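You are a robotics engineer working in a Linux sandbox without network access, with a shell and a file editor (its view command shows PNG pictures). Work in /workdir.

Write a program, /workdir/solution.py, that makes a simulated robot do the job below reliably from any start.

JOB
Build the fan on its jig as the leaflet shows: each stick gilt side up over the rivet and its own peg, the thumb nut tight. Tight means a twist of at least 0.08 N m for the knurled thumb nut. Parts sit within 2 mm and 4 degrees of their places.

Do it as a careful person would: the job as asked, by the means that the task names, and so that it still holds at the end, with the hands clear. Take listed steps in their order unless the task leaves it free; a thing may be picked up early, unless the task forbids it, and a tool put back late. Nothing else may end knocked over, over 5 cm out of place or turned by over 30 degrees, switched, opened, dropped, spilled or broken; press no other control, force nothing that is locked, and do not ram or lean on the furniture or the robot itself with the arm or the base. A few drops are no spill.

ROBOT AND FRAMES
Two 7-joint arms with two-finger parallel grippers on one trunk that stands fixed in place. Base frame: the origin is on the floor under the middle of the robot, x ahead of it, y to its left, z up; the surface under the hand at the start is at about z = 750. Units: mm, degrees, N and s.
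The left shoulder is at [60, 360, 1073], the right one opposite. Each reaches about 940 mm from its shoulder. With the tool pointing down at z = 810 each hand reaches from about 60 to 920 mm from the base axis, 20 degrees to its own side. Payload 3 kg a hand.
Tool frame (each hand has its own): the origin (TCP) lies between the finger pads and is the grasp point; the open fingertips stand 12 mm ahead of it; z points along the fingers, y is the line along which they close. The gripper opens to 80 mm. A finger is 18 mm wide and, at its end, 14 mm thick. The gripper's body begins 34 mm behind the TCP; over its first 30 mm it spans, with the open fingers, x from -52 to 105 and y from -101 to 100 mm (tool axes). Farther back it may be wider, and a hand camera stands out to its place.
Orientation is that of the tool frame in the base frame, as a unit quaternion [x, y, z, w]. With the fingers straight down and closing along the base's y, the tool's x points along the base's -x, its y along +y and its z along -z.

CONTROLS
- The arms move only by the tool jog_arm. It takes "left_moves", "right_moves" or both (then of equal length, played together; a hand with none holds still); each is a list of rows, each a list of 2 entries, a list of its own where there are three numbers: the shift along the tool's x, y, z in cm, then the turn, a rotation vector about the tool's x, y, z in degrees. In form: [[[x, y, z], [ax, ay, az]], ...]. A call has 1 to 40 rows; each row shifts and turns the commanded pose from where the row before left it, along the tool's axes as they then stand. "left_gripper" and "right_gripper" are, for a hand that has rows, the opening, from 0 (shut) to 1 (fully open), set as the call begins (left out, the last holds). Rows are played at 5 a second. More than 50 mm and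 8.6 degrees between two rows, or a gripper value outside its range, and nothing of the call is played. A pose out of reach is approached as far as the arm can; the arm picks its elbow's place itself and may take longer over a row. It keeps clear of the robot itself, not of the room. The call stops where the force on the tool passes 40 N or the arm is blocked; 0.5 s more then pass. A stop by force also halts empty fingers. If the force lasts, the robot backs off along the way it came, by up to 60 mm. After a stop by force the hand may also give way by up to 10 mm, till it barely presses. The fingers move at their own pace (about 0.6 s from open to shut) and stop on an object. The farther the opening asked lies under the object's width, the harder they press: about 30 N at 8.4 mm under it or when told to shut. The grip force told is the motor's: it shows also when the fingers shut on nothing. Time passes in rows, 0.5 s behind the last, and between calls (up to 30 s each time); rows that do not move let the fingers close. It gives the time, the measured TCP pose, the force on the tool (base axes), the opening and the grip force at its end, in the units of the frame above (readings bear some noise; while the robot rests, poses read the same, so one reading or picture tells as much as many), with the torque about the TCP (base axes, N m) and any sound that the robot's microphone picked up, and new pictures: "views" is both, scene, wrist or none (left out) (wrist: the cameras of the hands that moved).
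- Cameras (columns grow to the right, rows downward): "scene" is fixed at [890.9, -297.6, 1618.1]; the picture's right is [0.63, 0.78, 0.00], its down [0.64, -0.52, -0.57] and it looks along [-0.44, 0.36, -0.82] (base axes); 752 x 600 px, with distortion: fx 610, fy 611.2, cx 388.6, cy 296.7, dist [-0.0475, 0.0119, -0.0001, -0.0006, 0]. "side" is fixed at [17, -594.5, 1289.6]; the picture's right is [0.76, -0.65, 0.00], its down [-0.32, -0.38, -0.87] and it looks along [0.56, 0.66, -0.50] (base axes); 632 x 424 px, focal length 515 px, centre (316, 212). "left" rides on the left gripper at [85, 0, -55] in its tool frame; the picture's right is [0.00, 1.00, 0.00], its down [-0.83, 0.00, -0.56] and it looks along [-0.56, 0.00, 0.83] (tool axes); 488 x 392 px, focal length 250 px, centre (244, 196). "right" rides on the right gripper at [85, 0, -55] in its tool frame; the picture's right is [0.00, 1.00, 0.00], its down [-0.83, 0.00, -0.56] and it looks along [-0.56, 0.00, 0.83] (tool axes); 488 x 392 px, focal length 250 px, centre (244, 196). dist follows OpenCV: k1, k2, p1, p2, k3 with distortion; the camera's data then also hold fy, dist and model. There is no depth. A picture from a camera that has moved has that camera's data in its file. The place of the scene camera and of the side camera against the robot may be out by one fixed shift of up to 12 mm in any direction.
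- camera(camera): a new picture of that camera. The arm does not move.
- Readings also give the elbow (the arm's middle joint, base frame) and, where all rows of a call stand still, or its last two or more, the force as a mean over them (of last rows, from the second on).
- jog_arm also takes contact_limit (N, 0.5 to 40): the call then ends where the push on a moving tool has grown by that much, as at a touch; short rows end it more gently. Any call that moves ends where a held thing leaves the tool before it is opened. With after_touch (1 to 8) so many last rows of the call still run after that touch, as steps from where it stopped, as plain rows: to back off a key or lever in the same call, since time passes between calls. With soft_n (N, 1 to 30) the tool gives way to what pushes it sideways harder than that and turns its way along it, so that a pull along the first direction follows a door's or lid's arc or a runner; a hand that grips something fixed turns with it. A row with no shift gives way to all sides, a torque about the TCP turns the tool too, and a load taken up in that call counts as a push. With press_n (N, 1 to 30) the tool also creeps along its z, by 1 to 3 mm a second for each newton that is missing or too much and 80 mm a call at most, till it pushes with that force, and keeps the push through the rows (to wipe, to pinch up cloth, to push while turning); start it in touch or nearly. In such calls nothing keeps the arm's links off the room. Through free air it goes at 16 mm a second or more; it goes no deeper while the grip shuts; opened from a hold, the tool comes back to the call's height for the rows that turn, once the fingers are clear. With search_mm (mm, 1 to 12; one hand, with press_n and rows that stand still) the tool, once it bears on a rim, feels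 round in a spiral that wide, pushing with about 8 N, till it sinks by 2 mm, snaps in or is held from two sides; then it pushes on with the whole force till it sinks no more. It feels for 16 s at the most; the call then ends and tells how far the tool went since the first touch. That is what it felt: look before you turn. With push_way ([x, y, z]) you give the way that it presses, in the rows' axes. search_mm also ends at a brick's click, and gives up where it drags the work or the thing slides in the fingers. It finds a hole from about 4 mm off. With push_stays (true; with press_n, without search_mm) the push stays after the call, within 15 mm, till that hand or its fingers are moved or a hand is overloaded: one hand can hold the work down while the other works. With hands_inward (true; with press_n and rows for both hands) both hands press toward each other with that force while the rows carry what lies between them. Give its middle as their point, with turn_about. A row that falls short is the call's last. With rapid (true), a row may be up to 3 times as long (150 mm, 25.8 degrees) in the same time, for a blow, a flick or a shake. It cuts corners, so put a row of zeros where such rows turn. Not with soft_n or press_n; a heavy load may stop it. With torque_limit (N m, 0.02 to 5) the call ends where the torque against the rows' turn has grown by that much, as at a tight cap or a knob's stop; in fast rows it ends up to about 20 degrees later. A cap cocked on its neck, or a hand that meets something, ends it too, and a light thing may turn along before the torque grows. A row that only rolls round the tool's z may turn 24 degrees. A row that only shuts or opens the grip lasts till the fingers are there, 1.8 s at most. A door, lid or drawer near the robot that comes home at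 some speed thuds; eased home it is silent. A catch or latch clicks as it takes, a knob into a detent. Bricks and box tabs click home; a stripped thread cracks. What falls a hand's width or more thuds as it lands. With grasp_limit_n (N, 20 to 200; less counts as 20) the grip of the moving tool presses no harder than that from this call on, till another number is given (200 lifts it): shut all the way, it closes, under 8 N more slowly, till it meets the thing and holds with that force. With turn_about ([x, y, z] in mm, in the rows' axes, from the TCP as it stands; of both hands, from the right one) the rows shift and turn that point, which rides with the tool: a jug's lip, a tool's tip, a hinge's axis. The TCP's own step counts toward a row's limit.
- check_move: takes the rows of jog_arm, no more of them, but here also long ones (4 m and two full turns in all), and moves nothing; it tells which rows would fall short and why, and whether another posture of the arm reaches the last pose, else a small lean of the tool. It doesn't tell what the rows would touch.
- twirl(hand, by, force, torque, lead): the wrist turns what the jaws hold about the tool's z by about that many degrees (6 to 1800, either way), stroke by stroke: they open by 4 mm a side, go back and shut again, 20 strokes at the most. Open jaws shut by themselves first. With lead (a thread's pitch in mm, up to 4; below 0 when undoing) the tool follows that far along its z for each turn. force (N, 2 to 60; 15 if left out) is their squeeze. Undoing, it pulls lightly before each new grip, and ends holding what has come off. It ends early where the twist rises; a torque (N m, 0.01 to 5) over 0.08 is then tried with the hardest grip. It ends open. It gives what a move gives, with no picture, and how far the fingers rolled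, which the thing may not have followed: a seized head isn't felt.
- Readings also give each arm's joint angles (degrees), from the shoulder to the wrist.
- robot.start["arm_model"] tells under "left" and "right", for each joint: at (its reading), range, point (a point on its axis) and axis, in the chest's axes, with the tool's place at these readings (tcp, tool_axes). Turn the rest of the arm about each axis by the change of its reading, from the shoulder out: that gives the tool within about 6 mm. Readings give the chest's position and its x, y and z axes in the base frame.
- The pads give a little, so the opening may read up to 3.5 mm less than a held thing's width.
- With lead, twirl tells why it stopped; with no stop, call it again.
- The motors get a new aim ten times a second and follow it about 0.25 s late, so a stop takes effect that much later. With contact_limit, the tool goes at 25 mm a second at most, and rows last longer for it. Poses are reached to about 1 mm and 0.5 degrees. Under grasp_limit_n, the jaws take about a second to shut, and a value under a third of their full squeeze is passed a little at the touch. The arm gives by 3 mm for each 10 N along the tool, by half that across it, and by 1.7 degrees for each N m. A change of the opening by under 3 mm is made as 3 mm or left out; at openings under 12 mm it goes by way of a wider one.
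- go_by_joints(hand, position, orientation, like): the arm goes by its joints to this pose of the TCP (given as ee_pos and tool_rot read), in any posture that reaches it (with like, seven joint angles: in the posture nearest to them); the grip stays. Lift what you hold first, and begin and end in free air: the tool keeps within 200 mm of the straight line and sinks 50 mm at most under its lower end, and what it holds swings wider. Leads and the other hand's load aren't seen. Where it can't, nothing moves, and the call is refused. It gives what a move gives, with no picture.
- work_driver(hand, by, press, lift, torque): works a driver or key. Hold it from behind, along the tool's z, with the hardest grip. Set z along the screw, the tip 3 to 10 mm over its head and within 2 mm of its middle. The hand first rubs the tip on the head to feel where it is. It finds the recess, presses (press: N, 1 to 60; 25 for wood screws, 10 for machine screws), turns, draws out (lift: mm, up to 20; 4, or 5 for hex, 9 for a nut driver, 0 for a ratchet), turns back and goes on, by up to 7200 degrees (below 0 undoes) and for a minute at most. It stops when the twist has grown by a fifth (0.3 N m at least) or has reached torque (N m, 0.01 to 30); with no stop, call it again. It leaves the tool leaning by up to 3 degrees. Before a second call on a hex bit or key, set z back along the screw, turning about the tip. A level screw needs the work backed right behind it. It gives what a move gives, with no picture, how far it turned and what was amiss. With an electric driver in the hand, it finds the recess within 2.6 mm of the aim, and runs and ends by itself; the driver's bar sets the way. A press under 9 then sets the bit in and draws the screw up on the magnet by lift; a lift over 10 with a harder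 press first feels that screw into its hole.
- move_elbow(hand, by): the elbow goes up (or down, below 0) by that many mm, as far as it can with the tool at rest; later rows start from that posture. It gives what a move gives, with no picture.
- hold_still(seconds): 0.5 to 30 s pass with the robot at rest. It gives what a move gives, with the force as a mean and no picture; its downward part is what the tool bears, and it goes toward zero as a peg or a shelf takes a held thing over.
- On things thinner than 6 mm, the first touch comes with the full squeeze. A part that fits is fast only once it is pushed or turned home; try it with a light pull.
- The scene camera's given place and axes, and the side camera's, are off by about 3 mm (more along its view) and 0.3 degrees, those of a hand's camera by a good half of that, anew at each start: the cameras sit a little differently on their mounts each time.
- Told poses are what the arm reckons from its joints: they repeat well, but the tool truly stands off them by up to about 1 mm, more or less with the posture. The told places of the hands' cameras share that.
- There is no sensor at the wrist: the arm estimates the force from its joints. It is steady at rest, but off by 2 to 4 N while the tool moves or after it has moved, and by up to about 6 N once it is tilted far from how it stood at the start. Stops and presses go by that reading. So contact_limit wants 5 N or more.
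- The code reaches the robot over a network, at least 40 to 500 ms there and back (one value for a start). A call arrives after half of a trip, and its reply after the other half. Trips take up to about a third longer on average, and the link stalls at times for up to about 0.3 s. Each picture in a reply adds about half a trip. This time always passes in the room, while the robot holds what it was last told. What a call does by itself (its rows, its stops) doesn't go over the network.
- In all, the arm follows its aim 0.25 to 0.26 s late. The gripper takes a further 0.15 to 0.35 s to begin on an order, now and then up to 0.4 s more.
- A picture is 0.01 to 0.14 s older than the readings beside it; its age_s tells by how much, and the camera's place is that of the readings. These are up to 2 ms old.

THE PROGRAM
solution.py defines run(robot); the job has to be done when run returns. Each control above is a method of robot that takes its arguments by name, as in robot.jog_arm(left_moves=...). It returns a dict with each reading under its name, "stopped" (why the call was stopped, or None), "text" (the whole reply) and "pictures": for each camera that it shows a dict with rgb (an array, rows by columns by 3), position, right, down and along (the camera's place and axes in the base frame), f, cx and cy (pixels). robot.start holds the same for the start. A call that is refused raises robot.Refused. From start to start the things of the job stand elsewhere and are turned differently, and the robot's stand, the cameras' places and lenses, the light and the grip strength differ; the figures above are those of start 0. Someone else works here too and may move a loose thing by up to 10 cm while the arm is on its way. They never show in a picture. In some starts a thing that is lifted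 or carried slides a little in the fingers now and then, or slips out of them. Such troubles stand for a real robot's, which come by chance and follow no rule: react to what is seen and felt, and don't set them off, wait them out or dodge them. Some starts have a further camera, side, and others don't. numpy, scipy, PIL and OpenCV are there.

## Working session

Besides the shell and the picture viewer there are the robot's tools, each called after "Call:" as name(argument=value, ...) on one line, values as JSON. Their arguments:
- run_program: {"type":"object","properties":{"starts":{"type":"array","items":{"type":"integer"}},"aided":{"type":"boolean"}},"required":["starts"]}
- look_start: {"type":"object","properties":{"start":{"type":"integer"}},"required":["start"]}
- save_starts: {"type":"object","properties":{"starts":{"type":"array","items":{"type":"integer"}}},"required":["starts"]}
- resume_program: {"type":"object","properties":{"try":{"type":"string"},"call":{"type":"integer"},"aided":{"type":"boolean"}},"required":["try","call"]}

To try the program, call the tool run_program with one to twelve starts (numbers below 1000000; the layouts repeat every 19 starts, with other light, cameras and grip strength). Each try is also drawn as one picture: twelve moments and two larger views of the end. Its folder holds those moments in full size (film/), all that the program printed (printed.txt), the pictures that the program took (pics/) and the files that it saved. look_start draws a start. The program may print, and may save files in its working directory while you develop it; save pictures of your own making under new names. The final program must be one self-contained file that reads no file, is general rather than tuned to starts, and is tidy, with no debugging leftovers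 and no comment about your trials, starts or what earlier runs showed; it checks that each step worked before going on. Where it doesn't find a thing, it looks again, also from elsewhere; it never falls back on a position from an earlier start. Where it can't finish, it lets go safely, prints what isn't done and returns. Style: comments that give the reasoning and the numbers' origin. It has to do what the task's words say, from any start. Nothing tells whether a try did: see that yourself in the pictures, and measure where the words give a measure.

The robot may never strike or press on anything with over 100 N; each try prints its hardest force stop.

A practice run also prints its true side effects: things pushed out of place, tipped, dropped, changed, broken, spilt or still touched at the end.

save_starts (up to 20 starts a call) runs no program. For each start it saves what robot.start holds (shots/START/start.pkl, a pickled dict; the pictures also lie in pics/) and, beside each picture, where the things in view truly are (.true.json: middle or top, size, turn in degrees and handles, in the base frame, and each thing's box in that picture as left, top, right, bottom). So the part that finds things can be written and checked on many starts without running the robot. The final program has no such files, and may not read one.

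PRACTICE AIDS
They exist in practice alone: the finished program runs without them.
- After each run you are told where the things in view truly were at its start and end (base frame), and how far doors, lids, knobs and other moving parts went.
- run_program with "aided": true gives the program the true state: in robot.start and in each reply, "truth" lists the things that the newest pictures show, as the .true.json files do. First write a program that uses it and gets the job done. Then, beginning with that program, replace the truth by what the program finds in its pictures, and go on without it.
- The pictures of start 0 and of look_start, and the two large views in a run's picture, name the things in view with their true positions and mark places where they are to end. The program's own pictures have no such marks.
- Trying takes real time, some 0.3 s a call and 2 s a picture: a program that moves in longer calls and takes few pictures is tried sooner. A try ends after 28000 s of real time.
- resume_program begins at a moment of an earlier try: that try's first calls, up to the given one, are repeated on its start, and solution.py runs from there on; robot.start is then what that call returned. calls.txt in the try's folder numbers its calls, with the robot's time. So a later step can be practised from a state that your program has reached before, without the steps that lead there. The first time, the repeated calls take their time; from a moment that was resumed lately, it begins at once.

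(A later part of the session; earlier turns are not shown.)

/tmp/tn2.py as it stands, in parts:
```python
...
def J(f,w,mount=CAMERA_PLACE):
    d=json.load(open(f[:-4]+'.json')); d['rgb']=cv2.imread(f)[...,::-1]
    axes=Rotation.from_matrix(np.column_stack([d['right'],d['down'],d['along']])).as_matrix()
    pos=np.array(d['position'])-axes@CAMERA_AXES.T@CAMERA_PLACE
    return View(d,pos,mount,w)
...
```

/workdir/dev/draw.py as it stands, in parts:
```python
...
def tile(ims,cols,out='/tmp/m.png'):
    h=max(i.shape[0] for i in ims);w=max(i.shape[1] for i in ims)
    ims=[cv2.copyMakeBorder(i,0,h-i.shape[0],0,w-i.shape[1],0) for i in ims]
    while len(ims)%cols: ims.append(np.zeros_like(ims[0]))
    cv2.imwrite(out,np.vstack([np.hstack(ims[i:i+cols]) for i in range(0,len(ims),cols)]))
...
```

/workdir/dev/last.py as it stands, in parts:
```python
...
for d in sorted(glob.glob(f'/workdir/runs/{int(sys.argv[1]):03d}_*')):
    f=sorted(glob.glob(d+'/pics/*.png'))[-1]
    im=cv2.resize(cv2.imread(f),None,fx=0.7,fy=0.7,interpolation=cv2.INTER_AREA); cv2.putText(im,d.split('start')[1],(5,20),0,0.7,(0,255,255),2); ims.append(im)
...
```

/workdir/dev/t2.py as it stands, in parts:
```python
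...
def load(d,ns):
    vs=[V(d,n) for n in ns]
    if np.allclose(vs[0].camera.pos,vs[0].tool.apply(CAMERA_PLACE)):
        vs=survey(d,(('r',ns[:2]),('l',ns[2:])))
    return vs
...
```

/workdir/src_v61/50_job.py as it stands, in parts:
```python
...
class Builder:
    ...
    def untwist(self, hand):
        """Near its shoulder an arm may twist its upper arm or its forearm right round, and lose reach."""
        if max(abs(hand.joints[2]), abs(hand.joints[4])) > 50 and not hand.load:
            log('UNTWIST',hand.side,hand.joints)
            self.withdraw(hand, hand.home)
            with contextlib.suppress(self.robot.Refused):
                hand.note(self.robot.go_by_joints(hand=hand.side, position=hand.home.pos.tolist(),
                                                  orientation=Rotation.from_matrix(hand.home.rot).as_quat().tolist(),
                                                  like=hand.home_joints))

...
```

Call:
run_program(starts=[210,333,1234,5150,9001,27183,60606,141421,271828,777001])

```text
start 210: the program ran to its end; ended at 849 s after 355 calls; force stops 0; side effects: none; picture: runs/061_start210/film.png
truly, at the start (base frame, mm): fan jig middle [493.0, 50.0, 780.0], turned -90.0 degrees; fan rivet middle [308.0, 286.0, 775.0], turned -58.0 degrees; fan guard stick middle [373.0, 347.0, 770.0], turned 90.0 degrees; red fan stick middle [538.0, -246.0, 770.0], turned -90.0 degrees; orange fan stick middle [503.0, 347.0, 770.0], turned 90.0 degrees; yellow fan stick middle [343.0, -246.0, 770.0], turned -90.0 degrees; green fan stick middle [603.0, -246.0, 770.0], turned -90.0 degrees; teal fan stick middle [438.0, 347.0, 770.0], turned 90.0 degrees; blue fan stick middle [408.0, -246.0, 770.0], turned -90.0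 degrees; purple fan stick middle [568.0, 347.0, 770.0], turned 90.0 degrees; fan guard stick middle [473.0, -246.0, 770.0], turned -90.0 degrees; knurled thumb nut middle [626.0, -74.0, 766.0], turned 148.0 degrees; fan kit board middle [468.0, 50.0, 759.0], turned -90.0 degrees; fan leaflet middle [789.0, -4.0, 883.0], turned -96.0 degrees
truly, at the end (base frame, mm): fan jig middle [493.0, 50.0, 780.0], turned -90.0 degrees; fan rivet middle [413.0, 50.0, 789.0], turned -91.0 degrees; fan guard stick middle [458.0, 118.0, 779.0], turned 56.0 degrees; red fan stick middle [473.0, 105.0, 781.0], turned 42.0 degrees; orange fan stick middle [485.0, 89.0, 783.0], turned 28.0 degrees; yellow fan stick middle [492.0, 69.0, 785.0], turned 14.0 degrees; green fan stick middle [495.0, 50.0, 787.0], turned 0.0 degrees; teal fan stick middle [492.0, 30.0, 789.0], turned -14.0 degrees; blue fan stick middle [485.0, 12.0, 791.0], turned -28.0 degrees; purple fan stick middle [474.0, -4.0, 793.0], turned -42.0 degrees; fan guard stick middle [458.0, -18.0, 795.0], turned -56.0 degrees; knurled thumb nut middle [413.0, 50.0, 805.0], turned -114.0 degrees
The fan is built.

start 333: the program ran to its end; ended at 747 s after 340 calls; force stops 0; side effects: none; picture: runs/061_start333/film.png
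truly, at the start (base frame, mm): fan jig middle [493.0, 50.0, 780.0], turned -90.0 degrees; fan rivet middle [327.0, 337.0, 775.0], turned 137.0 degrees; fan guard stick middle [373.0, 347.0, 770.0], turned 90.0 degrees; red fan stick middle [538.0, -246.0, 770.0], turned -90.0 degrees; orange fan stick middle [503.0, 347.0, 770.0], turned 90.0 degrees; yellow fan stick middle [343.0, -246.0, 770.0], turned -90.0 degrees; green fan stick middle [603.0, -246.0, 770.0], turned -90.0 degrees; teal fan stick middle [438.0, 347.0, 770.0], turned 90.0 degrees; blue fan stick middle [408.0, -246.0, 770.0], turned -90.0 degrees; purple fan stick middle [568.0, 347.0, 770.0], turned 90.0 degrees; fan guard stick middle [473.0, -246.0, 770.0], turned -90.0 degrees; knurled thumb nut middle [297.0, -28.0, 766.0], turned 157.0 degrees; fan leaflet middle [780.0, 45.0, 883.0], turned -93.0 degrees; fan kit board middle [468.0, 50.0, 759.0], turned -90.0 degrees
truly, at the end (base frame, mm): fan jig middle [493.0, 50.0, 780.0], turned -90.0 degrees; fan rivet middle [413.0, 50.0, 789.0], turned 89.0 degrees; fan guard stick middle [458.0, 118.0, 779.0], turned 56.0 degrees; red fan stick middle [474.0, 104.0, 781.0], turned 42.0 degrees; orange fan stick middle [485.0, 89.0, 783.0], turned 28.0 degrees; yellow fan stick middle [492.0, 70.0, 785.0], turned 14.0 degrees; green fan stick middle [494.0, 50.0, 787.0], turned 0.0 degrees; teal fan stick middle [492.0, 30.0, 789.0], turned -14.0 degrees; blue fan stick middle [485.0, 12.0, 791.0], turned -28.0 degrees; purple fan stick middle [474.0, -4.0, 793.0], turned -42.0 degrees; fan guard stick middle [458.0, -18.0, 795.0], turned -56.0 degrees; knurled thumb nut middle [413.0, 50.0, 805.0], turned 156.0 degrees
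The fan is built.

start 1234: the program ran to its end; ended at 1539 s after 529 calls; force stops 0; side effects: none; picture: runs/061_start1234/film.png
truly, at the start (base frame, mm): fan jig middle [493.0, 150.0, 780.0], turned -90.0 degrees; fan rivet middle [302.0, 66.0, 775.0], turned 93.0 degrees; fan guard stick middle [373.0, 447.0, 770.0], turned 90.0 degrees; red fan stick middle [538.0, -146.0, 770.0], turned -90.0 degrees; orange fan stick middle [503.0, 447.0, 770.0], turned 90.0 degrees; yellow fan stick middle [343.0, -146.0, 770.0], turned -90.0 degrees; green fan stick middle [603.0, -146.0, 770.0], turned -90.0 degrees; teal fan stick middle [438.0, 447.0, 770.0], turned 90.0 degrees; blue fan stick middle [408.0, -146.0, 770.0], turned -90.0 degrees; purple fan stick middle [568.0, 447.0, 770.0], turned 90.0 degrees; fan guard stick middle [473.0, -146.0, 770.0], turned -90.0 degrees; knurled thumb nut middle [266.0, -44.0, 757.0], turned 1.0 degrees; fan kit board middle [468.0, 150.0, 759.0], turned -90.0 degrees; fan leaflet middle [785.0, 191.0, 883.0], turned -94.0 degrees
truly, at the end (base frame, mm): fan jig middle [493.0, 150.0, 780.0], turned -90.0 degrees; fan rivet middle [413.0, 150.0, 789.0], turned 89.0 degrees; fan guard stick middle [458.0, 218.0, 779.0], turned 56.0 degrees; red fan stick middle [474.0, 205.0, 781.0], turned 42.0 degrees; orange fan stick middle [485.0, 188.0, 783.0], turned 28.0 degrees; yellow fan stick middle [492.0, 169.0, 785.0], turned 14.0 degrees; green fan stick middle [494.0, 150.0, 787.0], turned 0.0 degrees; teal fan stick middle [492.0, 131.0, 789.0], turned -14.0 degrees; blue fan stick middle [485.0, 112.0, 791.0], turned -28.0 degrees; purple fan stick middle [474.0, 96.0, 793.0],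 turned -42.0 degrees; fan guard stick middle [459.0, 83.0, 795.0], turned -56.0 degrees; knurled thumb nut middle [413.0, 150.0, 805.0], turned -69.0 degrees
Looking again: the left hand was stopped in row 4 (left hand): the held thing left the tool; the commanded pose is now the measured one
Looking again: the stick sits badly in the fingers
Looking again: the nut does not run down
The fan is built.

start 5150: the program ran to its end; ended at 5372 s after 2773 calls; force stops 0; side effects: none; picture: runs/061_start5150/film.png
truly, at the start (base frame, mm): fan jig middle [493.0, 50.0, 780.0], turned -90.0 degrees; fan rivet middle [308.0, 286.0, 775.0], turned -58.0 degrees; fan guard stick middle [373.0, 347.0, 770.0], turned 90.0 degrees; red fan stick middle [538.0, -246.0, 770.0], turned -90.0 degrees; orange fan stick middle [503.0, 347.0, 770.0], turned 90.0 degrees; yellow fan stick middle [343.0, -246.0, 770.0], turned -90.0 degrees; green fan stick middle [603.0, -246.0, 770.0], turned -90.0 degrees; teal fan stick middle [438.0, 347.0, 770.0], turned 90.0 degrees; blue fan stick middle [408.0, -246.0, 770.0], turned -90.0 degrees; purple fan stick middle [568.0, 347.0, 770.0], turned 90.0 degrees; fan guard stick middle [473.0, -246.0, 770.0], turned -90.0 degrees; knurled thumb nut middle [626.0, -74.0, 766.0], turned 148.0 degrees; fan kit board middle [468.0, 50.0, 759.0], turned -90.0 degrees; fan leaflet middle [789.0, -4.0, 883.0], turned -96.0 degrees
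truly, at the end (base frame, mm): fan jig middle [493.0, 50.0, 780.0], turned -90.0 degrees; fan rivet middle [413.0, 50.0, 789.0], turned -88.0 degrees; fan guard stick middle [459.0, 118.0, 779.0], turned 56.0 degrees; red fan stick middle [541.0, -247.0, 770.0], turned -90.0 degrees; orange fan stick middle [503.0, 347.0, 770.0], turned 90.0 degrees; yellow fan stick middle [343.0, -246.0, 770.0], turned -90.0 degrees; green fan stick middle [603.0, -246.0, 770.0], turned -90.0 degrees; teal fan stick middle [438.0, 347.0, 770.0], turned 90.0 degrees; blue fan stick middle [408.0, -246.0, 770.0], turned -90.0 degrees; purple fan stick middle [568.0, 347.0, 770.0], turned 90.0 degrees; fan guard stick middle [473.0, -246.0, 770.0], turned -90.0 degrees; knurled thumb nut middle [626.0, -74.0, 766.0], turned 148.0 degrees
Looking again: neither hand gets the stick to its place
Looking again: neither hand gets the stick to its place
Looking again: neither hand gets the stick to its place
Looking again: neither hand gets the stick to its place
Looking again: neither hand gets the stick to its place
Looking again: neither hand gets the stick to its place
Looking again: neither hand gets the stick to its place
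Looking again: neither hand gets the stick to its place
Looking again: neither hand gets the stick to its place
Looking again: neither hand gets the stick to its place
Looking again: neither hand gets the stick to its place
Looking again: neither hand gets the stick to its place
Looking again: neither hand gets the stick to its place
Looking again: neither hand gets the stick to its place
Not done: the red stick, the orange stick, the yellow stick, the green stick, the teal stick, the blue stick, the purple stick, the guard stick, the thumb nut

start 9001: the program ran to its end; ended at 986 s after 406 calls; force stops 0; side effects: none; picture: runs/061_start9001/film.png
truly, at the start (base frame, mm): fan jig middle [493.0, 100.0, 780.0], turned -90.0 degrees; fan rivet middle [332.0, -50.0, 775.0], turned -154.0 degrees; fan guard stick middle [373.0, 397.0, 770.0], turned 90.0 degrees; red fan stick middle [538.0, -196.0, 770.0], turned -90.0 degrees; orange fan stick middle [503.0, 397.0, 770.0], turned 90.0 degrees; yellow fan stick middle [343.0, -196.0, 770.0], turned -90.0 degrees; green fan stick middle [603.0, -196.0, 770.0], turned -90.0 degrees; teal fan stick middle [438.0, 397.0, 770.0], turned 90.0 degrees; blue fan stick middle [408.0, -196.0, 770.0], turned -90.0 degrees; purple fan stick middle [568.0, 397.0, 770.0], turned 90.0 degrees; fan guard stick middle [473.0, -196.0, 770.0], turned -90.0 degrees; knurled thumb nut middle [337.0, 126.0, 766.0], turned -148.0 degrees; fan leaflet middle [777.0, 158.0, 883.0], turned -93.0 degrees; fan kit board middle [468.0, 100.0, 759.0], turned -90.0 degrees
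truly, at the end (base frame, mm): fan jig middle [493.0, 100.0, 780.0], turned -90.0 degrees; fan rivet middle [413.0, 101.0, 789.0], turned 179.0 degrees; fan guard stick middle [458.0, 168.0, 779.0], turned 56.0 degrees; red fan stick middle [474.0, 155.0, 781.0], turned 42.0 degrees; orange fan stick middle [485.0, 139.0, 783.0], turned 28.0 degrees; yellow fan stick middle [492.0, 120.0, 785.0], turned 14.0 degrees; green fan stick middle [494.0, 100.0, 787.0], turned 0.0 degrees; teal fan stick middle [492.0, 80.0, 789.0], turned -14.0 degrees; blue fan stick middle [485.0, 62.0, 791.0], turned -28.0 degrees; purple fan stick middle [473.0, 46.0, 793.0], turned -42.0 degrees; fan guard stick middle [458.0, 33.0, 795.0], turned -56.0 degrees; knurled thumb nut middle [413.0, 101.0, 805.0], turned -168.0 degrees
The fan is built.

start 27183: the program ran to its end; ended at 1407 s after 503 calls; force stops 0; side effects: none; picture: runs/061_start27183/film.png
truly, at the start (base frame, mm): fan jig middle [493.0, 50.0, 780.0], turned -90.0 degrees; fan rivet middle [326.0, 310.0, 775.0], turned 180.0 degrees; fan guard stick middle [373.0, 347.0, 770.0], turned 90.0 degrees; red fan stick middle [538.0, -246.0, 770.0], turned -90.0 degrees; orange fan stick middle [503.0, 347.0, 770.0], turned 90.0 degrees; yellow fan stick middle [343.0, -246.0, 770.0], turned -90.0 degrees; green fan stick middle [603.0, -246.0, 770.0], turned -90.0 degrees; teal fan stick middle [438.0, 347.0, 770.0], turned 90.0 degrees; blue fan stick middle [408.0, -246.0, 770.0], turned -90.0 degrees; purple fan stick middle [568.0, 347.0, 770.0], turned 90.0 degrees; fan guard stick middle [473.0, -246.0, 770.0], turned -90.0 degrees; knurled thumb nut middle [313.0, -98.0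, 766.0], turned -40.0 degrees; fan leaflet middle [784.0, -10.0, 883.0], turned -84.0 degrees; fan kit board middle [468.0, 50.0, 759.0], turned -90.0 degrees
truly, at the end (base frame, mm): fan jig middle [493.0, 50.0, 780.0], turned -90.0 degrees; fan rivet middle [413.0, 51.0, 789.0], turned -180.0 degrees; fan guard stick middle [458.0, 118.0, 779.0], turned 56.0 degrees; red fan stick middle [474.0, 105.0, 781.0], turned 42.0 degrees; orange fan stick middle [485.0, 89.0, 783.0], turned 28.0 degrees; yellow fan stick middle [492.0, 70.0, 785.0], turned 13.0 degrees; green fan stick middle [494.0, 50.0, 787.0], turned 0.0 degrees; teal fan stick middle [492.0, 31.0, 789.0], turned -14.0 degrees; blue fan stick middle [485.0, 12.0, 791.0], turned -28.0 degrees; purple fan stick middle [473.0, -4.0, 793.0], turned -42.0 degrees; fan guard stick middle [458.0, -17.0, 795.0], turned -56.0 degrees; knurled thumb nut middle [413.0, 51.0, 805.0], turned -30.0 degrees
Looking again: the rivet does not stand in its seat
Looking again: the left hand was stopped in row 4 (left hand): the held thing left the tool; the commanded pose is now the measured one
Looking again: the nut does not run down
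The fan is built.

start 60606: the program ran to its end; ended at 836 s after 424 calls; force stops 0; side effects: none; picture: runs/061_start60606/film.png
truly, at the start (base frame, mm): fan jig middle [493.0, 50.0, 780.0], turned -90.0 degrees; fan rivet middle [329.0, 205.0, 775.0], turned -78.0 degrees; fan guard stick middle [373.0, 347.0, 770.0], turned 90.0 degrees; red fan stick middle [538.0, -246.0, 770.0], turned -90.0 degrees; orange fan stick middle [503.0, 347.0, 770.0], turned 90.0 degrees; yellow fan stick middle [343.0, -246.0, 770.0], turned -90.0 degrees; green fan stick middle [603.0, -246.0, 770.0], turned -90.0 degrees; teal fan stick middle [438.0, 347.0, 770.0], turned 90.0 degrees; blue fan stick middle [408.0, -246.0, 770.0], turned -90.0 degrees; purple fan stick middle [568.0, 347.0, 770.0], turned 90.0 degrees; fan guard stick middle [473.0, -246.0, 770.0], turned -90.0 degrees; knurled thumb nut middle [289.0, 184.0, 766.0], turned -80.0 degrees; fan leaflet middle [767.0, 71.0, 883.0], turned -90.0 degrees; fan kit board middle [468.0, 50.0, 759.0], turned -90.0 degrees
truly, at the end (base frame, mm): fan jig middle [493.0, 50.0, 780.0], turned -90.0 degrees; fan rivet middle [414.0, 50.0, 789.0], turned -90.0 degrees; fan guard stick middle [459.0, 117.0, 779.0], turned 56.0 degrees; red fan stick middle [474.0, 104.0, 781.0], turned 43.0 degrees; orange fan stick middle [485.0, 88.0, 783.0], turned 28.0 degrees; yellow fan stick middle [493.0, 69.0, 785.0], turned 14.0 degrees; green fan stick middle [495.0, 50.0, 787.0], turned 0.0 degrees; teal fan stick middle [493.0, 30.0, 789.0], turned -14.0 degrees; blue fan stick middle [485.0, 12.0, 791.0], turned -28.0 degrees; purple fan stick middle [474.0, -5.0, 793.0], turned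 -42.0 degrees; fan guard stick middle [459.0, -18.0, 795.0], turned -56.0 degrees; knurled thumb nut middle [414.0, 50.0, 805.0], turned -93.0 degrees
Looking again: the left hand was stopped in row 5 (left hand): the held thing left the tool; the commanded pose is now the measured one
The fan is built.

start 141421: the program ran to its end; ended at 813 s after 338 calls; force stops 0; side effects: none; picture: runs/061_start141421/film.png
truly, at the start (base frame, mm): fan jig middle [493.0, 100.0, 780.0], turned -90.0 degrees; fan rivet middle [294.0, 210.0, 775.0], turned 16.0 degrees; fan guard stick middle [373.0, 397.0, 770.0], turned 90.0 degrees; red fan stick middle [538.0, -196.0, 770.0], turned -90.0 degrees; orange fan stick middle [503.0, 397.0, 770.0], turned 90.0 degrees; yellow fan stick middle [343.0, -196.0, 770.0], turned -90.0 degrees; green fan stick middle [603.0, -196.0, 770.0], turned -90.0 degrees; teal fan stick middle [438.0, 397.0, 770.0], turned 90.0 degrees; blue fan stick middle [408.0, -196.0, 770.0], turned -90.0 degrees; purple fan stick middle [568.0, 397.0, 770.0], turned 90.0 degrees; fan guard stick middle [473.0, -196.0, 770.0], turned -90.0 degrees; knurled thumb nut middle [308.0, 252.0, 766.0], turned 75.0 degrees; fan kit board middle [468.0, 100.0, 759.0], turned -90.0 degrees; fan leaflet middle [792.0, 51.0, 883.0], turned -94.0 degrees
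truly, at the end (base frame, mm): fan jig middle [493.0, 100.0, 780.0], turned -90.0 degrees; fan rivet middle [413.0, 100.0, 789.0], turned -1.0 degrees; fan guard stick middle [458.0, 167.0, 779.0], turned 56.0 degrees; red fan stick middle [473.0, 155.0, 781.0], turned 42.0 degrees; orange fan stick middle [485.0, 138.0, 783.0], turned 28.0 degrees; yellow fan stick middle [492.0, 120.0, 785.0], turned 14.0 degrees; green fan stick middle [494.0, 100.0, 787.0], turned 0.0 degrees; teal fan stick middle [492.0, 80.0, 789.0], turned -14.0 degrees; blue fan stick middle [485.0, 62.0, 791.0], turned -28.0 degrees; purple fan stick middle [473.0, 45.0, 793.0], turned -42.0 degrees; fan guard stick middle [458.0, 32.0, 795.0], turned -56.0 degrees; knurled thumb nut middle [413.0, 100.0, 805.0], turned 65.0 degrees
The fan is built.

start 271828: the program ran to its end; ended at 925 s after 395 calls; force stops 0; side effects: none; picture: runs/061_start271828/film.png
truly, at the start (base frame, mm): fan jig middle [493.0, 100.0, 780.0], turned -90.0 degrees; fan rivet middle [332.0, -50.0, 775.0], turned -154.0 degrees; fan guard stick middle [373.0, 397.0, 770.0], turned 90.0 degrees; red fan stick middle [538.0, -196.0, 770.0], turned -90.0 degrees; orange fan stick middle [503.0, 397.0, 770.0], turned 90.0 degrees; yellow fan stick middle [343.0, -196.0, 770.0], turned -90.0 degrees; green fan stick middle [603.0, -196.0, 770.0], turned -90.0 degrees; teal fan stick middle [438.0, 397.0, 770.0], turned 90.0 degrees; blue fan stick middle [408.0, -196.0, 770.0], turned -90.0 degrees; purple fan stick middle [568.0, 397.0, 770.0], turned 90.0 degrees; fan guard stick middle [473.0, -196.0, 770.0], turned -90.0 degrees; knurled thumb nut middle [337.0, 126.0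, 766.0], turned -148.0 degrees; fan kit board middle [468.0, 100.0, 759.0], turned -90.0 degrees; fan leaflet middle [777.0, 158.0, 883.0], turned -93.0 degrees
truly, at the end (base frame, mm): fan jig middle [493.0, 100.0, 780.0], turned -90.0 degrees; fan rivet middle [413.0, 101.0, 789.0], turned -179.0 degrees; fan guard stick middle [458.0, 168.0, 779.0], turned 56.0 degrees; red fan stick middle [474.0, 155.0, 781.0], turned 42.0 degrees; orange fan stick middle [485.0, 138.0, 783.0], turned 28.0 degrees; yellow fan stick middle [492.0, 120.0, 785.0], turned 14.0 degrees; green fan stick middle [494.0, 100.0, 787.0], turned 0.0 degrees; teal fan stick middle [492.0, 80.0, 789.0], turned -14.0 degrees; blue fan stick middle [485.0, 62.0, 791.0], turned -28.0 degrees; purple fan stick middle [473.0, 45.0, 793.0], turned -42.0 degrees; fan guard stick middle [458.0, 33.0, 795.0], turned -56.0 degrees; knurled thumb nut middle [413.0, 101.0, 805.0], turned -166.0 degrees
The fan is built.

start 777001: the program ran to its end; ended at 1066 s after 538 calls; force stops 0; side effects: none; picture: runs/061_start777001/film.png
truly, at the start (base frame, mm): fan jig middle [493.0, 50.0, 780.0], turned -90.0 degrees; fan rivet middle [329.0, 205.0, 775.0], turned -78.0 degrees; fan guard stick middle [373.0, 347.0, 770.0], turned 90.0 degrees; red fan stick middle [538.0, -246.0, 770.0], turned -90.0 degrees; orange fan stick middle [503.0, 347.0, 770.0], turned 90.0 degrees; yellow fan stick middle [343.0, -246.0, 770.0], turned -90.0 degrees; green fan stick middle [603.0, -246.0, 770.0], turned -90.0 degrees; teal fan stick middle [438.0, 347.0, 770.0], turned 90.0 degrees; blue fan stick middle [408.0, -246.0, 770.0], turned -90.0 degrees; purple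 fan stick middle [568.0, 347.0, 770.0], turned 90.0 degrees; fan guard stick middle [473.0, -246.0, 770.0], turned -90.0 degrees; knurled thumb nut middle [289.0, 184.0, 766.0], turned -80.0 degrees; fan leaflet middle [767.0, 71.0, 883.0], turned -89.0 degrees; fan kit board middle [468.0, 50.0, 759.0], turned -90.0 degrees
truly, at the end (base frame, mm): fan jig middle [493.0, 50.0, 780.0], turned -90.0 degrees; fan rivet middle [413.0, 50.0, 789.0], turned 89.0 degrees; fan guard stick middle [458.0, 118.0, 779.0], turned 56.0 degrees; red fan stick middle [473.0, 105.0, 781.0], turned 42.0 degrees; orange fan stick middle [485.0, 89.0, 783.0], turned 28.0 degrees; yellow fan stick middle [492.0, 69.0, 785.0], turned 14.0 degrees; green fan stick middle [494.0, 50.0, 787.0], turned 0.0 degrees; teal fan stick middle [492.0, 31.0, 789.0], turned -14.0 degrees; blue fan stick middle [485.0, 12.0, 791.0], turned -28.0 degrees; purple fan stick middle [474.0, -4.0, 793.0], turned -42.0 degrees; fan guard stick middle [458.0, -17.0, 795.0], turned -56.0 degrees; knurled thumb nut middle [413.0, 50.0, 805.0], turned -92.0 degrees
Looking again: the left hand was stopped in row 5 (left hand): the held thing left the tool; the commanded pose is now the measured one
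Looking again: the right hand was stopped in row 13 (right hand): the held thing left the tool; the commanded pose is now the measured one
Looking again: the right hand was stopped in row 11 (right hand): the held thing left the tool; the commanded pose is now the measured one
The fan is built.
```

```bash
cd /workdir && cmp solution.py dev/final_v61.py && echo same; sed -n '/def grip_stick/,/def turn_over/p' src/50_job.py; grep -n -A16 "^def share_of" src/*.py | cut -d- -f3- | head -30; cat > /tmp/t.py <<'E'
__name__='x'
exec(open('/tmp/tn2.py').read())
d='/workdir/runs/061_start5150'
fs=sorted([f for f in glob.glob(d+'/pics/*.png') if '/000_' not in f],key=lambda f:int(f.split('/')[-1].split('_')[0]))
print(len(fs))
for f in fs[14:36]:
    s=f.split('_')[-1][:-4]; v=J(f,13.4); print(f.split('/')[-1][:-4],v.tool.pos.round(),end=' | ')
tile([cv2.putText(cv2.resize(cv2.imread(f),None,fx=.75,fy=.75),f.split('/')[-1][:-4],(5,20),0,.6,(255,255,255),2) for f in fs[16:28]],4)
E
python3 /tmp/t.py
```

```text
same
    def grip_stick(self, hand, stick, view):
        """Grips the next stick, which the hand stands over and has this view of.

        Gives the grasp, and whether the gilt side is up.
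        """
        room, colour = self.room, ORDER[self.count]
        others = [entry for entry in room.sticks if entry[1] is not stick]
        seen = find_stick(colour, [view], room.board, others + list(zip(ORDER, room.laid_poses())), stick)
        log('STICK',colour,hand.side,P(seen)); tlog(colour)
        if not seen:
            raise Trouble(f"the {colour} stick is not where it was")
        room.sticks = [*others, (colour, seen)]
        grasp = next((grasp for grasp in self.stick_grasps(seen)[:10]
                      if hand.reaches([grasp.tool.raised(10), grasp.tool])), None)
        if grasp is None:
            raise OutOfReach(f"there is no way to take the {colour} stick")
        log('  grasp',(seen.inverse()@grasp.tool).pos,P(grasp.tool),grasp[1:],share_of("gilt", seen.apply(GILT_POINTS), [view]))
        self.tried.append(grasp.tool)
        hand.move(grasp.tool.raised(hand.pose.pos[2] - grasp.tool.pos[2]), grasp.tool.raised(10),
                  opening=grasp.opening)
        shallow, free_force = grasp.depth < GRIP_DEPTH, hand.force
        if shallow:
            hand.settle(grasp.tool.raised(10), rounds=1)
        if hand.lower(hand.pose.pos[2] - grasp.tool.pos[2] + 4 * shallow, step=3 if grasp.firm else 1.5):
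            hand.rest(free_force)
            grasp = grasp._replace(firm=False)
        log('  down',hand.pose.pos[2]-grasp.tool.pos[2])
        if hand.pose.pos[2] > grasp.tool.pos[2] + grasp.depth - 0.7:
            raise Trouble(f"the fingers met something beside the {colour} stick")
        held = hand.pose.inverse() @ seen
        if grasp.width:
            hand.grip_edges(grasp.width)
        else:
            hand.set_opening(0)
            held.rot = DOWN @ turn(x=math.copysign(90, seen.rot[2, 1]))
        held.pos[1] -= held.apply((held.pos[0], 0, 0))[1]  # the pads have centred it
        room.sticks, hand.load = others, (colour, held)
        return grasp, share_of("gilt", seen.apply(GILT_POINTS), [view]) > 0.3

    def turn_over(self, giver):
src/35_search.py:96:def share_of(name, points, views):
    """The share of these points, as far as they are in view, that has one of the TINTS."""
    hits = [sample(coloured(view, name).astype(np.uint8), pixels, cv2.INTER_NEAREST)[view.shows(pixels)]
            for view in views for pixels in [view.project(points)]]
    return np.mean(np.concatenate([*hits, [0]]))


def on_table(board, points):
    """Which points lie over the board or the strip of table around it."""
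    return np.all(np.abs(board.inverse().apply(points)[..., :2]) < BOARD_HALF + (55, 40), axis=-1)


def match_shape(points, views, maps, board, expected=None):
    """The poses, best first, at which a flat shape covers most of its colour and least else in all views.

    `maps` hold +1 for that colour, -1 for others and 0 for what can't be told. The search starts from
    random poses round the expected one, or else on the colour's pixels; the best are kept and varied,
298
066_right [ 603. -187.  833.] | 071_right [ 531. -187.  834.] | 076_right [ 505. -310.  830.] | 080_right [ 440. -310.  830.] | 085_right [ 412. -187.  835.] | 089_right [ 412. -188.  835.] | 094_right [ 350. -189.  834.] | 100_left [296.  74. 821.] | 106_right [295. -54. 819.] | 112_left [ 296. -195.  818.] | 118_right [309. 289. 819.] | 123_right [306. 288. 820.] | 127_right [308. 287. 834.] | 142_right [411.  50. 834.] | 154_right [413.  48. 834.] | 163_right [412.  51. 833.] | 175_right [414.  51. 834.] | 183_right [412.  51. 837.] | 189_left [414.  50. 853.] | 194_left [375. 309. 827.] | 203_left [448.  98. 825.] | 211_left [438.  86. 809.] | 
```

View /tmp/m.png

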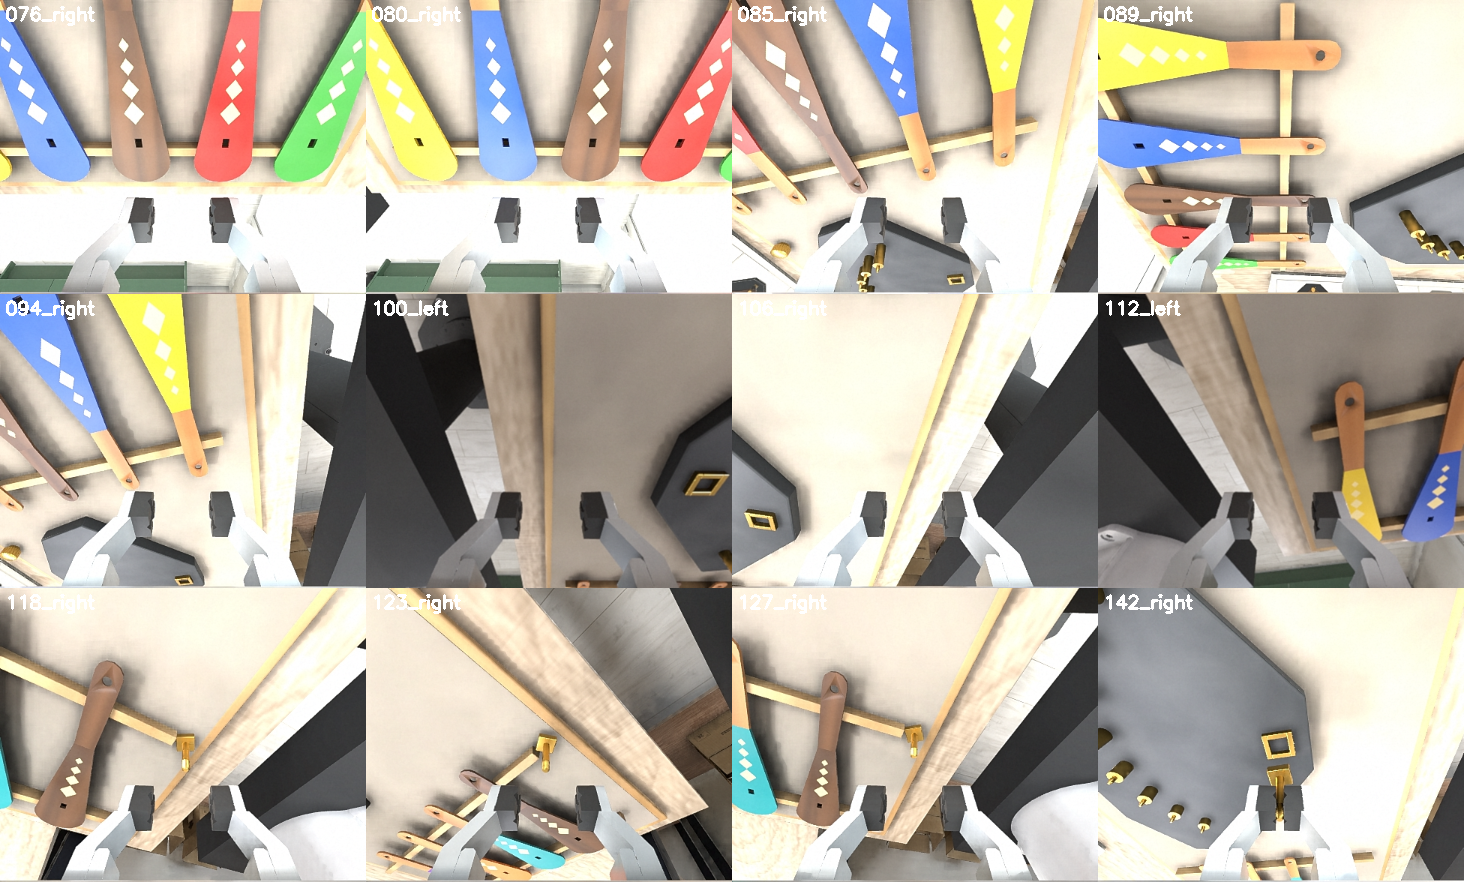

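```bash
cd /workdir && grep -n -i "gilt" src/*.py | grep -v "log(" | cut -c1-170; sed -n '/def lies_in_place/,/def [a-z_]*(self/p' src/50_job.py; sed -n '/^def coloured/,/^def /p' src/35_search.py; cat > /tmp/t.py <<'E'
__name__='x'
exec(open('/tmp/tn2.py').read())
def pics(d): return sorted([f for f in glob.glob(d+'/pics/*.png') if '/000_' not in f],key=lambda f:int(f.split('/')[-1].split('_')[0]))
def T(f,k=.62): return cv2.putText(cv2.resize(cv2.imread(f),None,fx=k,fy=k),f.split('/')[-1][:-4],(5,20),0,.6,(0,0,255),2)
def Z(f): return cv2.putText(cv2.resize(cv2.imread(f)[130:276,153:335],(303,243),interpolation=cv2.INTER_CUBIC),f.split('/')[-1][:-4],(5,20),0,.6,(0,255,0),2)
fs=pics('/workdir/runs/061_start5150')
ims=[T(f) for f in fs[37:42]]
for st in (1234,27183):
    fs=pics(f'/workdir/runs/061_start{st}')
    low=[f for f in fs if json.load(open(f[:-4]+'.json'))['position'][2]<1000]
    ims+=[Z(f) for f in [low[k] for k in (-13,-12,-10,-8,-7,-6,-5,-4,-2,-1)]]
    print(st,[(f.split('/')[-1][:-4],round(J(f,30).tool.pos[2])) for f in low[-18:]])
    L=[l.split() for l in open(f'/workdir/runs/061_start{st}/calls.txt') if l[0].isdigit()]
    print([(l[0],round(float(l[1])-float(a[1]))) for a,l in zip(L,L[1:]) if l[3]=='twirl'])
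tile(ims,5)
E
python3 /tmp/t.py
```

```text
src/30_parts.py:14:         "rail": (0.13, -0.24), "gilt": (0.01, -0.24)}
src/30_parts.py:79:                                   else (-0.8, 0, 0.8))])  # clear of the gilt
src/30_parts.py:80:GILT_POINTS = np.array([(x + k * a, 0, 0) for x, a, _ in DIAMONDS for k in (-0.3, 0, 0.3)])
src/30_parts.py:84:STICK_GILT = np.vstack([polygon_edge([(x - a, 0), (x, -b), (x + a, 0), (x, b)], 0, 1.5)
src/30_parts.py:89:    return np.vstack([slab_silhouette(STICK_RIMS, eye, STICK_THICKNESS), STICK_GILT])
src/50_job.py:581:        Gives the grasp, and whether the gilt side is up.
src/50_job.py:615:        return grasp, share_of("gilt", seen.apply(GILT_POINTS), [view]) > 0.3
src/50_job.py:741:        One that lay awkwardly, or gilt side down, is first laid on the rails. One that is on the rivet's
src/50_job.py:744:        grasp, gilt_up = self.grip_stick(hand, stick, view)
src/50_job.py:752:        if gilt_up and np.linalg.norm(hole[:2]) < 2.5 and hole[2] < 0.5:
src/50_job.py:761:        if grasp.firm and gilt_up:
src/50_job.py:764:        if gilt_up:
    def lies_in_place(self, view):
        """Whether the next stick lies on the rivet and its peg.

        Hung up on either, one end is at least 3 mm too high, which is several pixels.
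        """
        self.check_jig(view, self.room.jig @ stick_place(self.count))
        place = self.room.jig @ stick_place(self.count)
        seen, share = fit_outline(stick_outline, place, [view], (0.5, 0.5, 0.1, 0.1, 0.05, 0.4), (3, 2, 1.5))
        off = place.inverse() @ seen
        log('LAID',self.count,P(off),off.apply((135,0,0))-(135,0,0),round(share,2)); tlog(ORDER[self.count])
        return share > 0.7 and np.linalg.norm(off.pos) < 1.8

    def choose_stick(self, colour, unable):
def coloured(view, name):
    """Mask of the pixels that have this one of the TINTS. Gloss changes their strength more than their hue."""
    tint = np.log(view.tint[..., 0] + 1j * view.tint[..., 1] + 1e-6)
    misses = {other: np.hypot(tint.real - np.log(np.hypot(*value)),
                              2 * wrap(tint.imag - math.atan2(value[1], value[0]), 2 * math.pi))
              for other, value in TINTS.items()}
    return (misses[name] <= np.minimum(np.min(list(misses.values()), axis=0), 0.65)) & (view.free > 0)


def share_of(name, points, views):
1234 [('420_left', 821), ('425_left', 807), ('428_left', 806), ('433_left', 846), ('438_right', 811), ('448_right', 828), ('460_right', 854), ('470_right', 852), ('480_right', 852), ('490_right', 854), ('500_right', 851), ('510_right', 852), ('520_right', 852), ('530_right', 852), ('552_left', 853), ('562_left', 853), ('574_left', 853), ('588_left', 851)]
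[('405', 41), ('414', 42), ('423', 42), ('432', 49), ('441', 50), ('450', 49), ('459', 50), ('468', 50), ('499', 48), ('510', 48), ('521', 44)]
27183 [('383_right', 827), ('393_right', 823), ('399_right', 809), ('404_right', 846), ('408_right', 820), ('418_right', 828), ('430_right', 853), ('440_right', 853), ('450_right', 851), ('460_right', 854), ('470_right', 852), ('480_right', 853), ('490_right', 853), ('500_right', 852), ('522_left', 852), ('532_left', 855), ('544_left', 853), ('558_left', 852)]
[('379', 41), ('388', 41), ('397', 41), ('406', 47), ('415', 46), ('424', 46), ('433', 46), ('442', 46), ('473', 47), ('484', 47), ('495', 52)]
```

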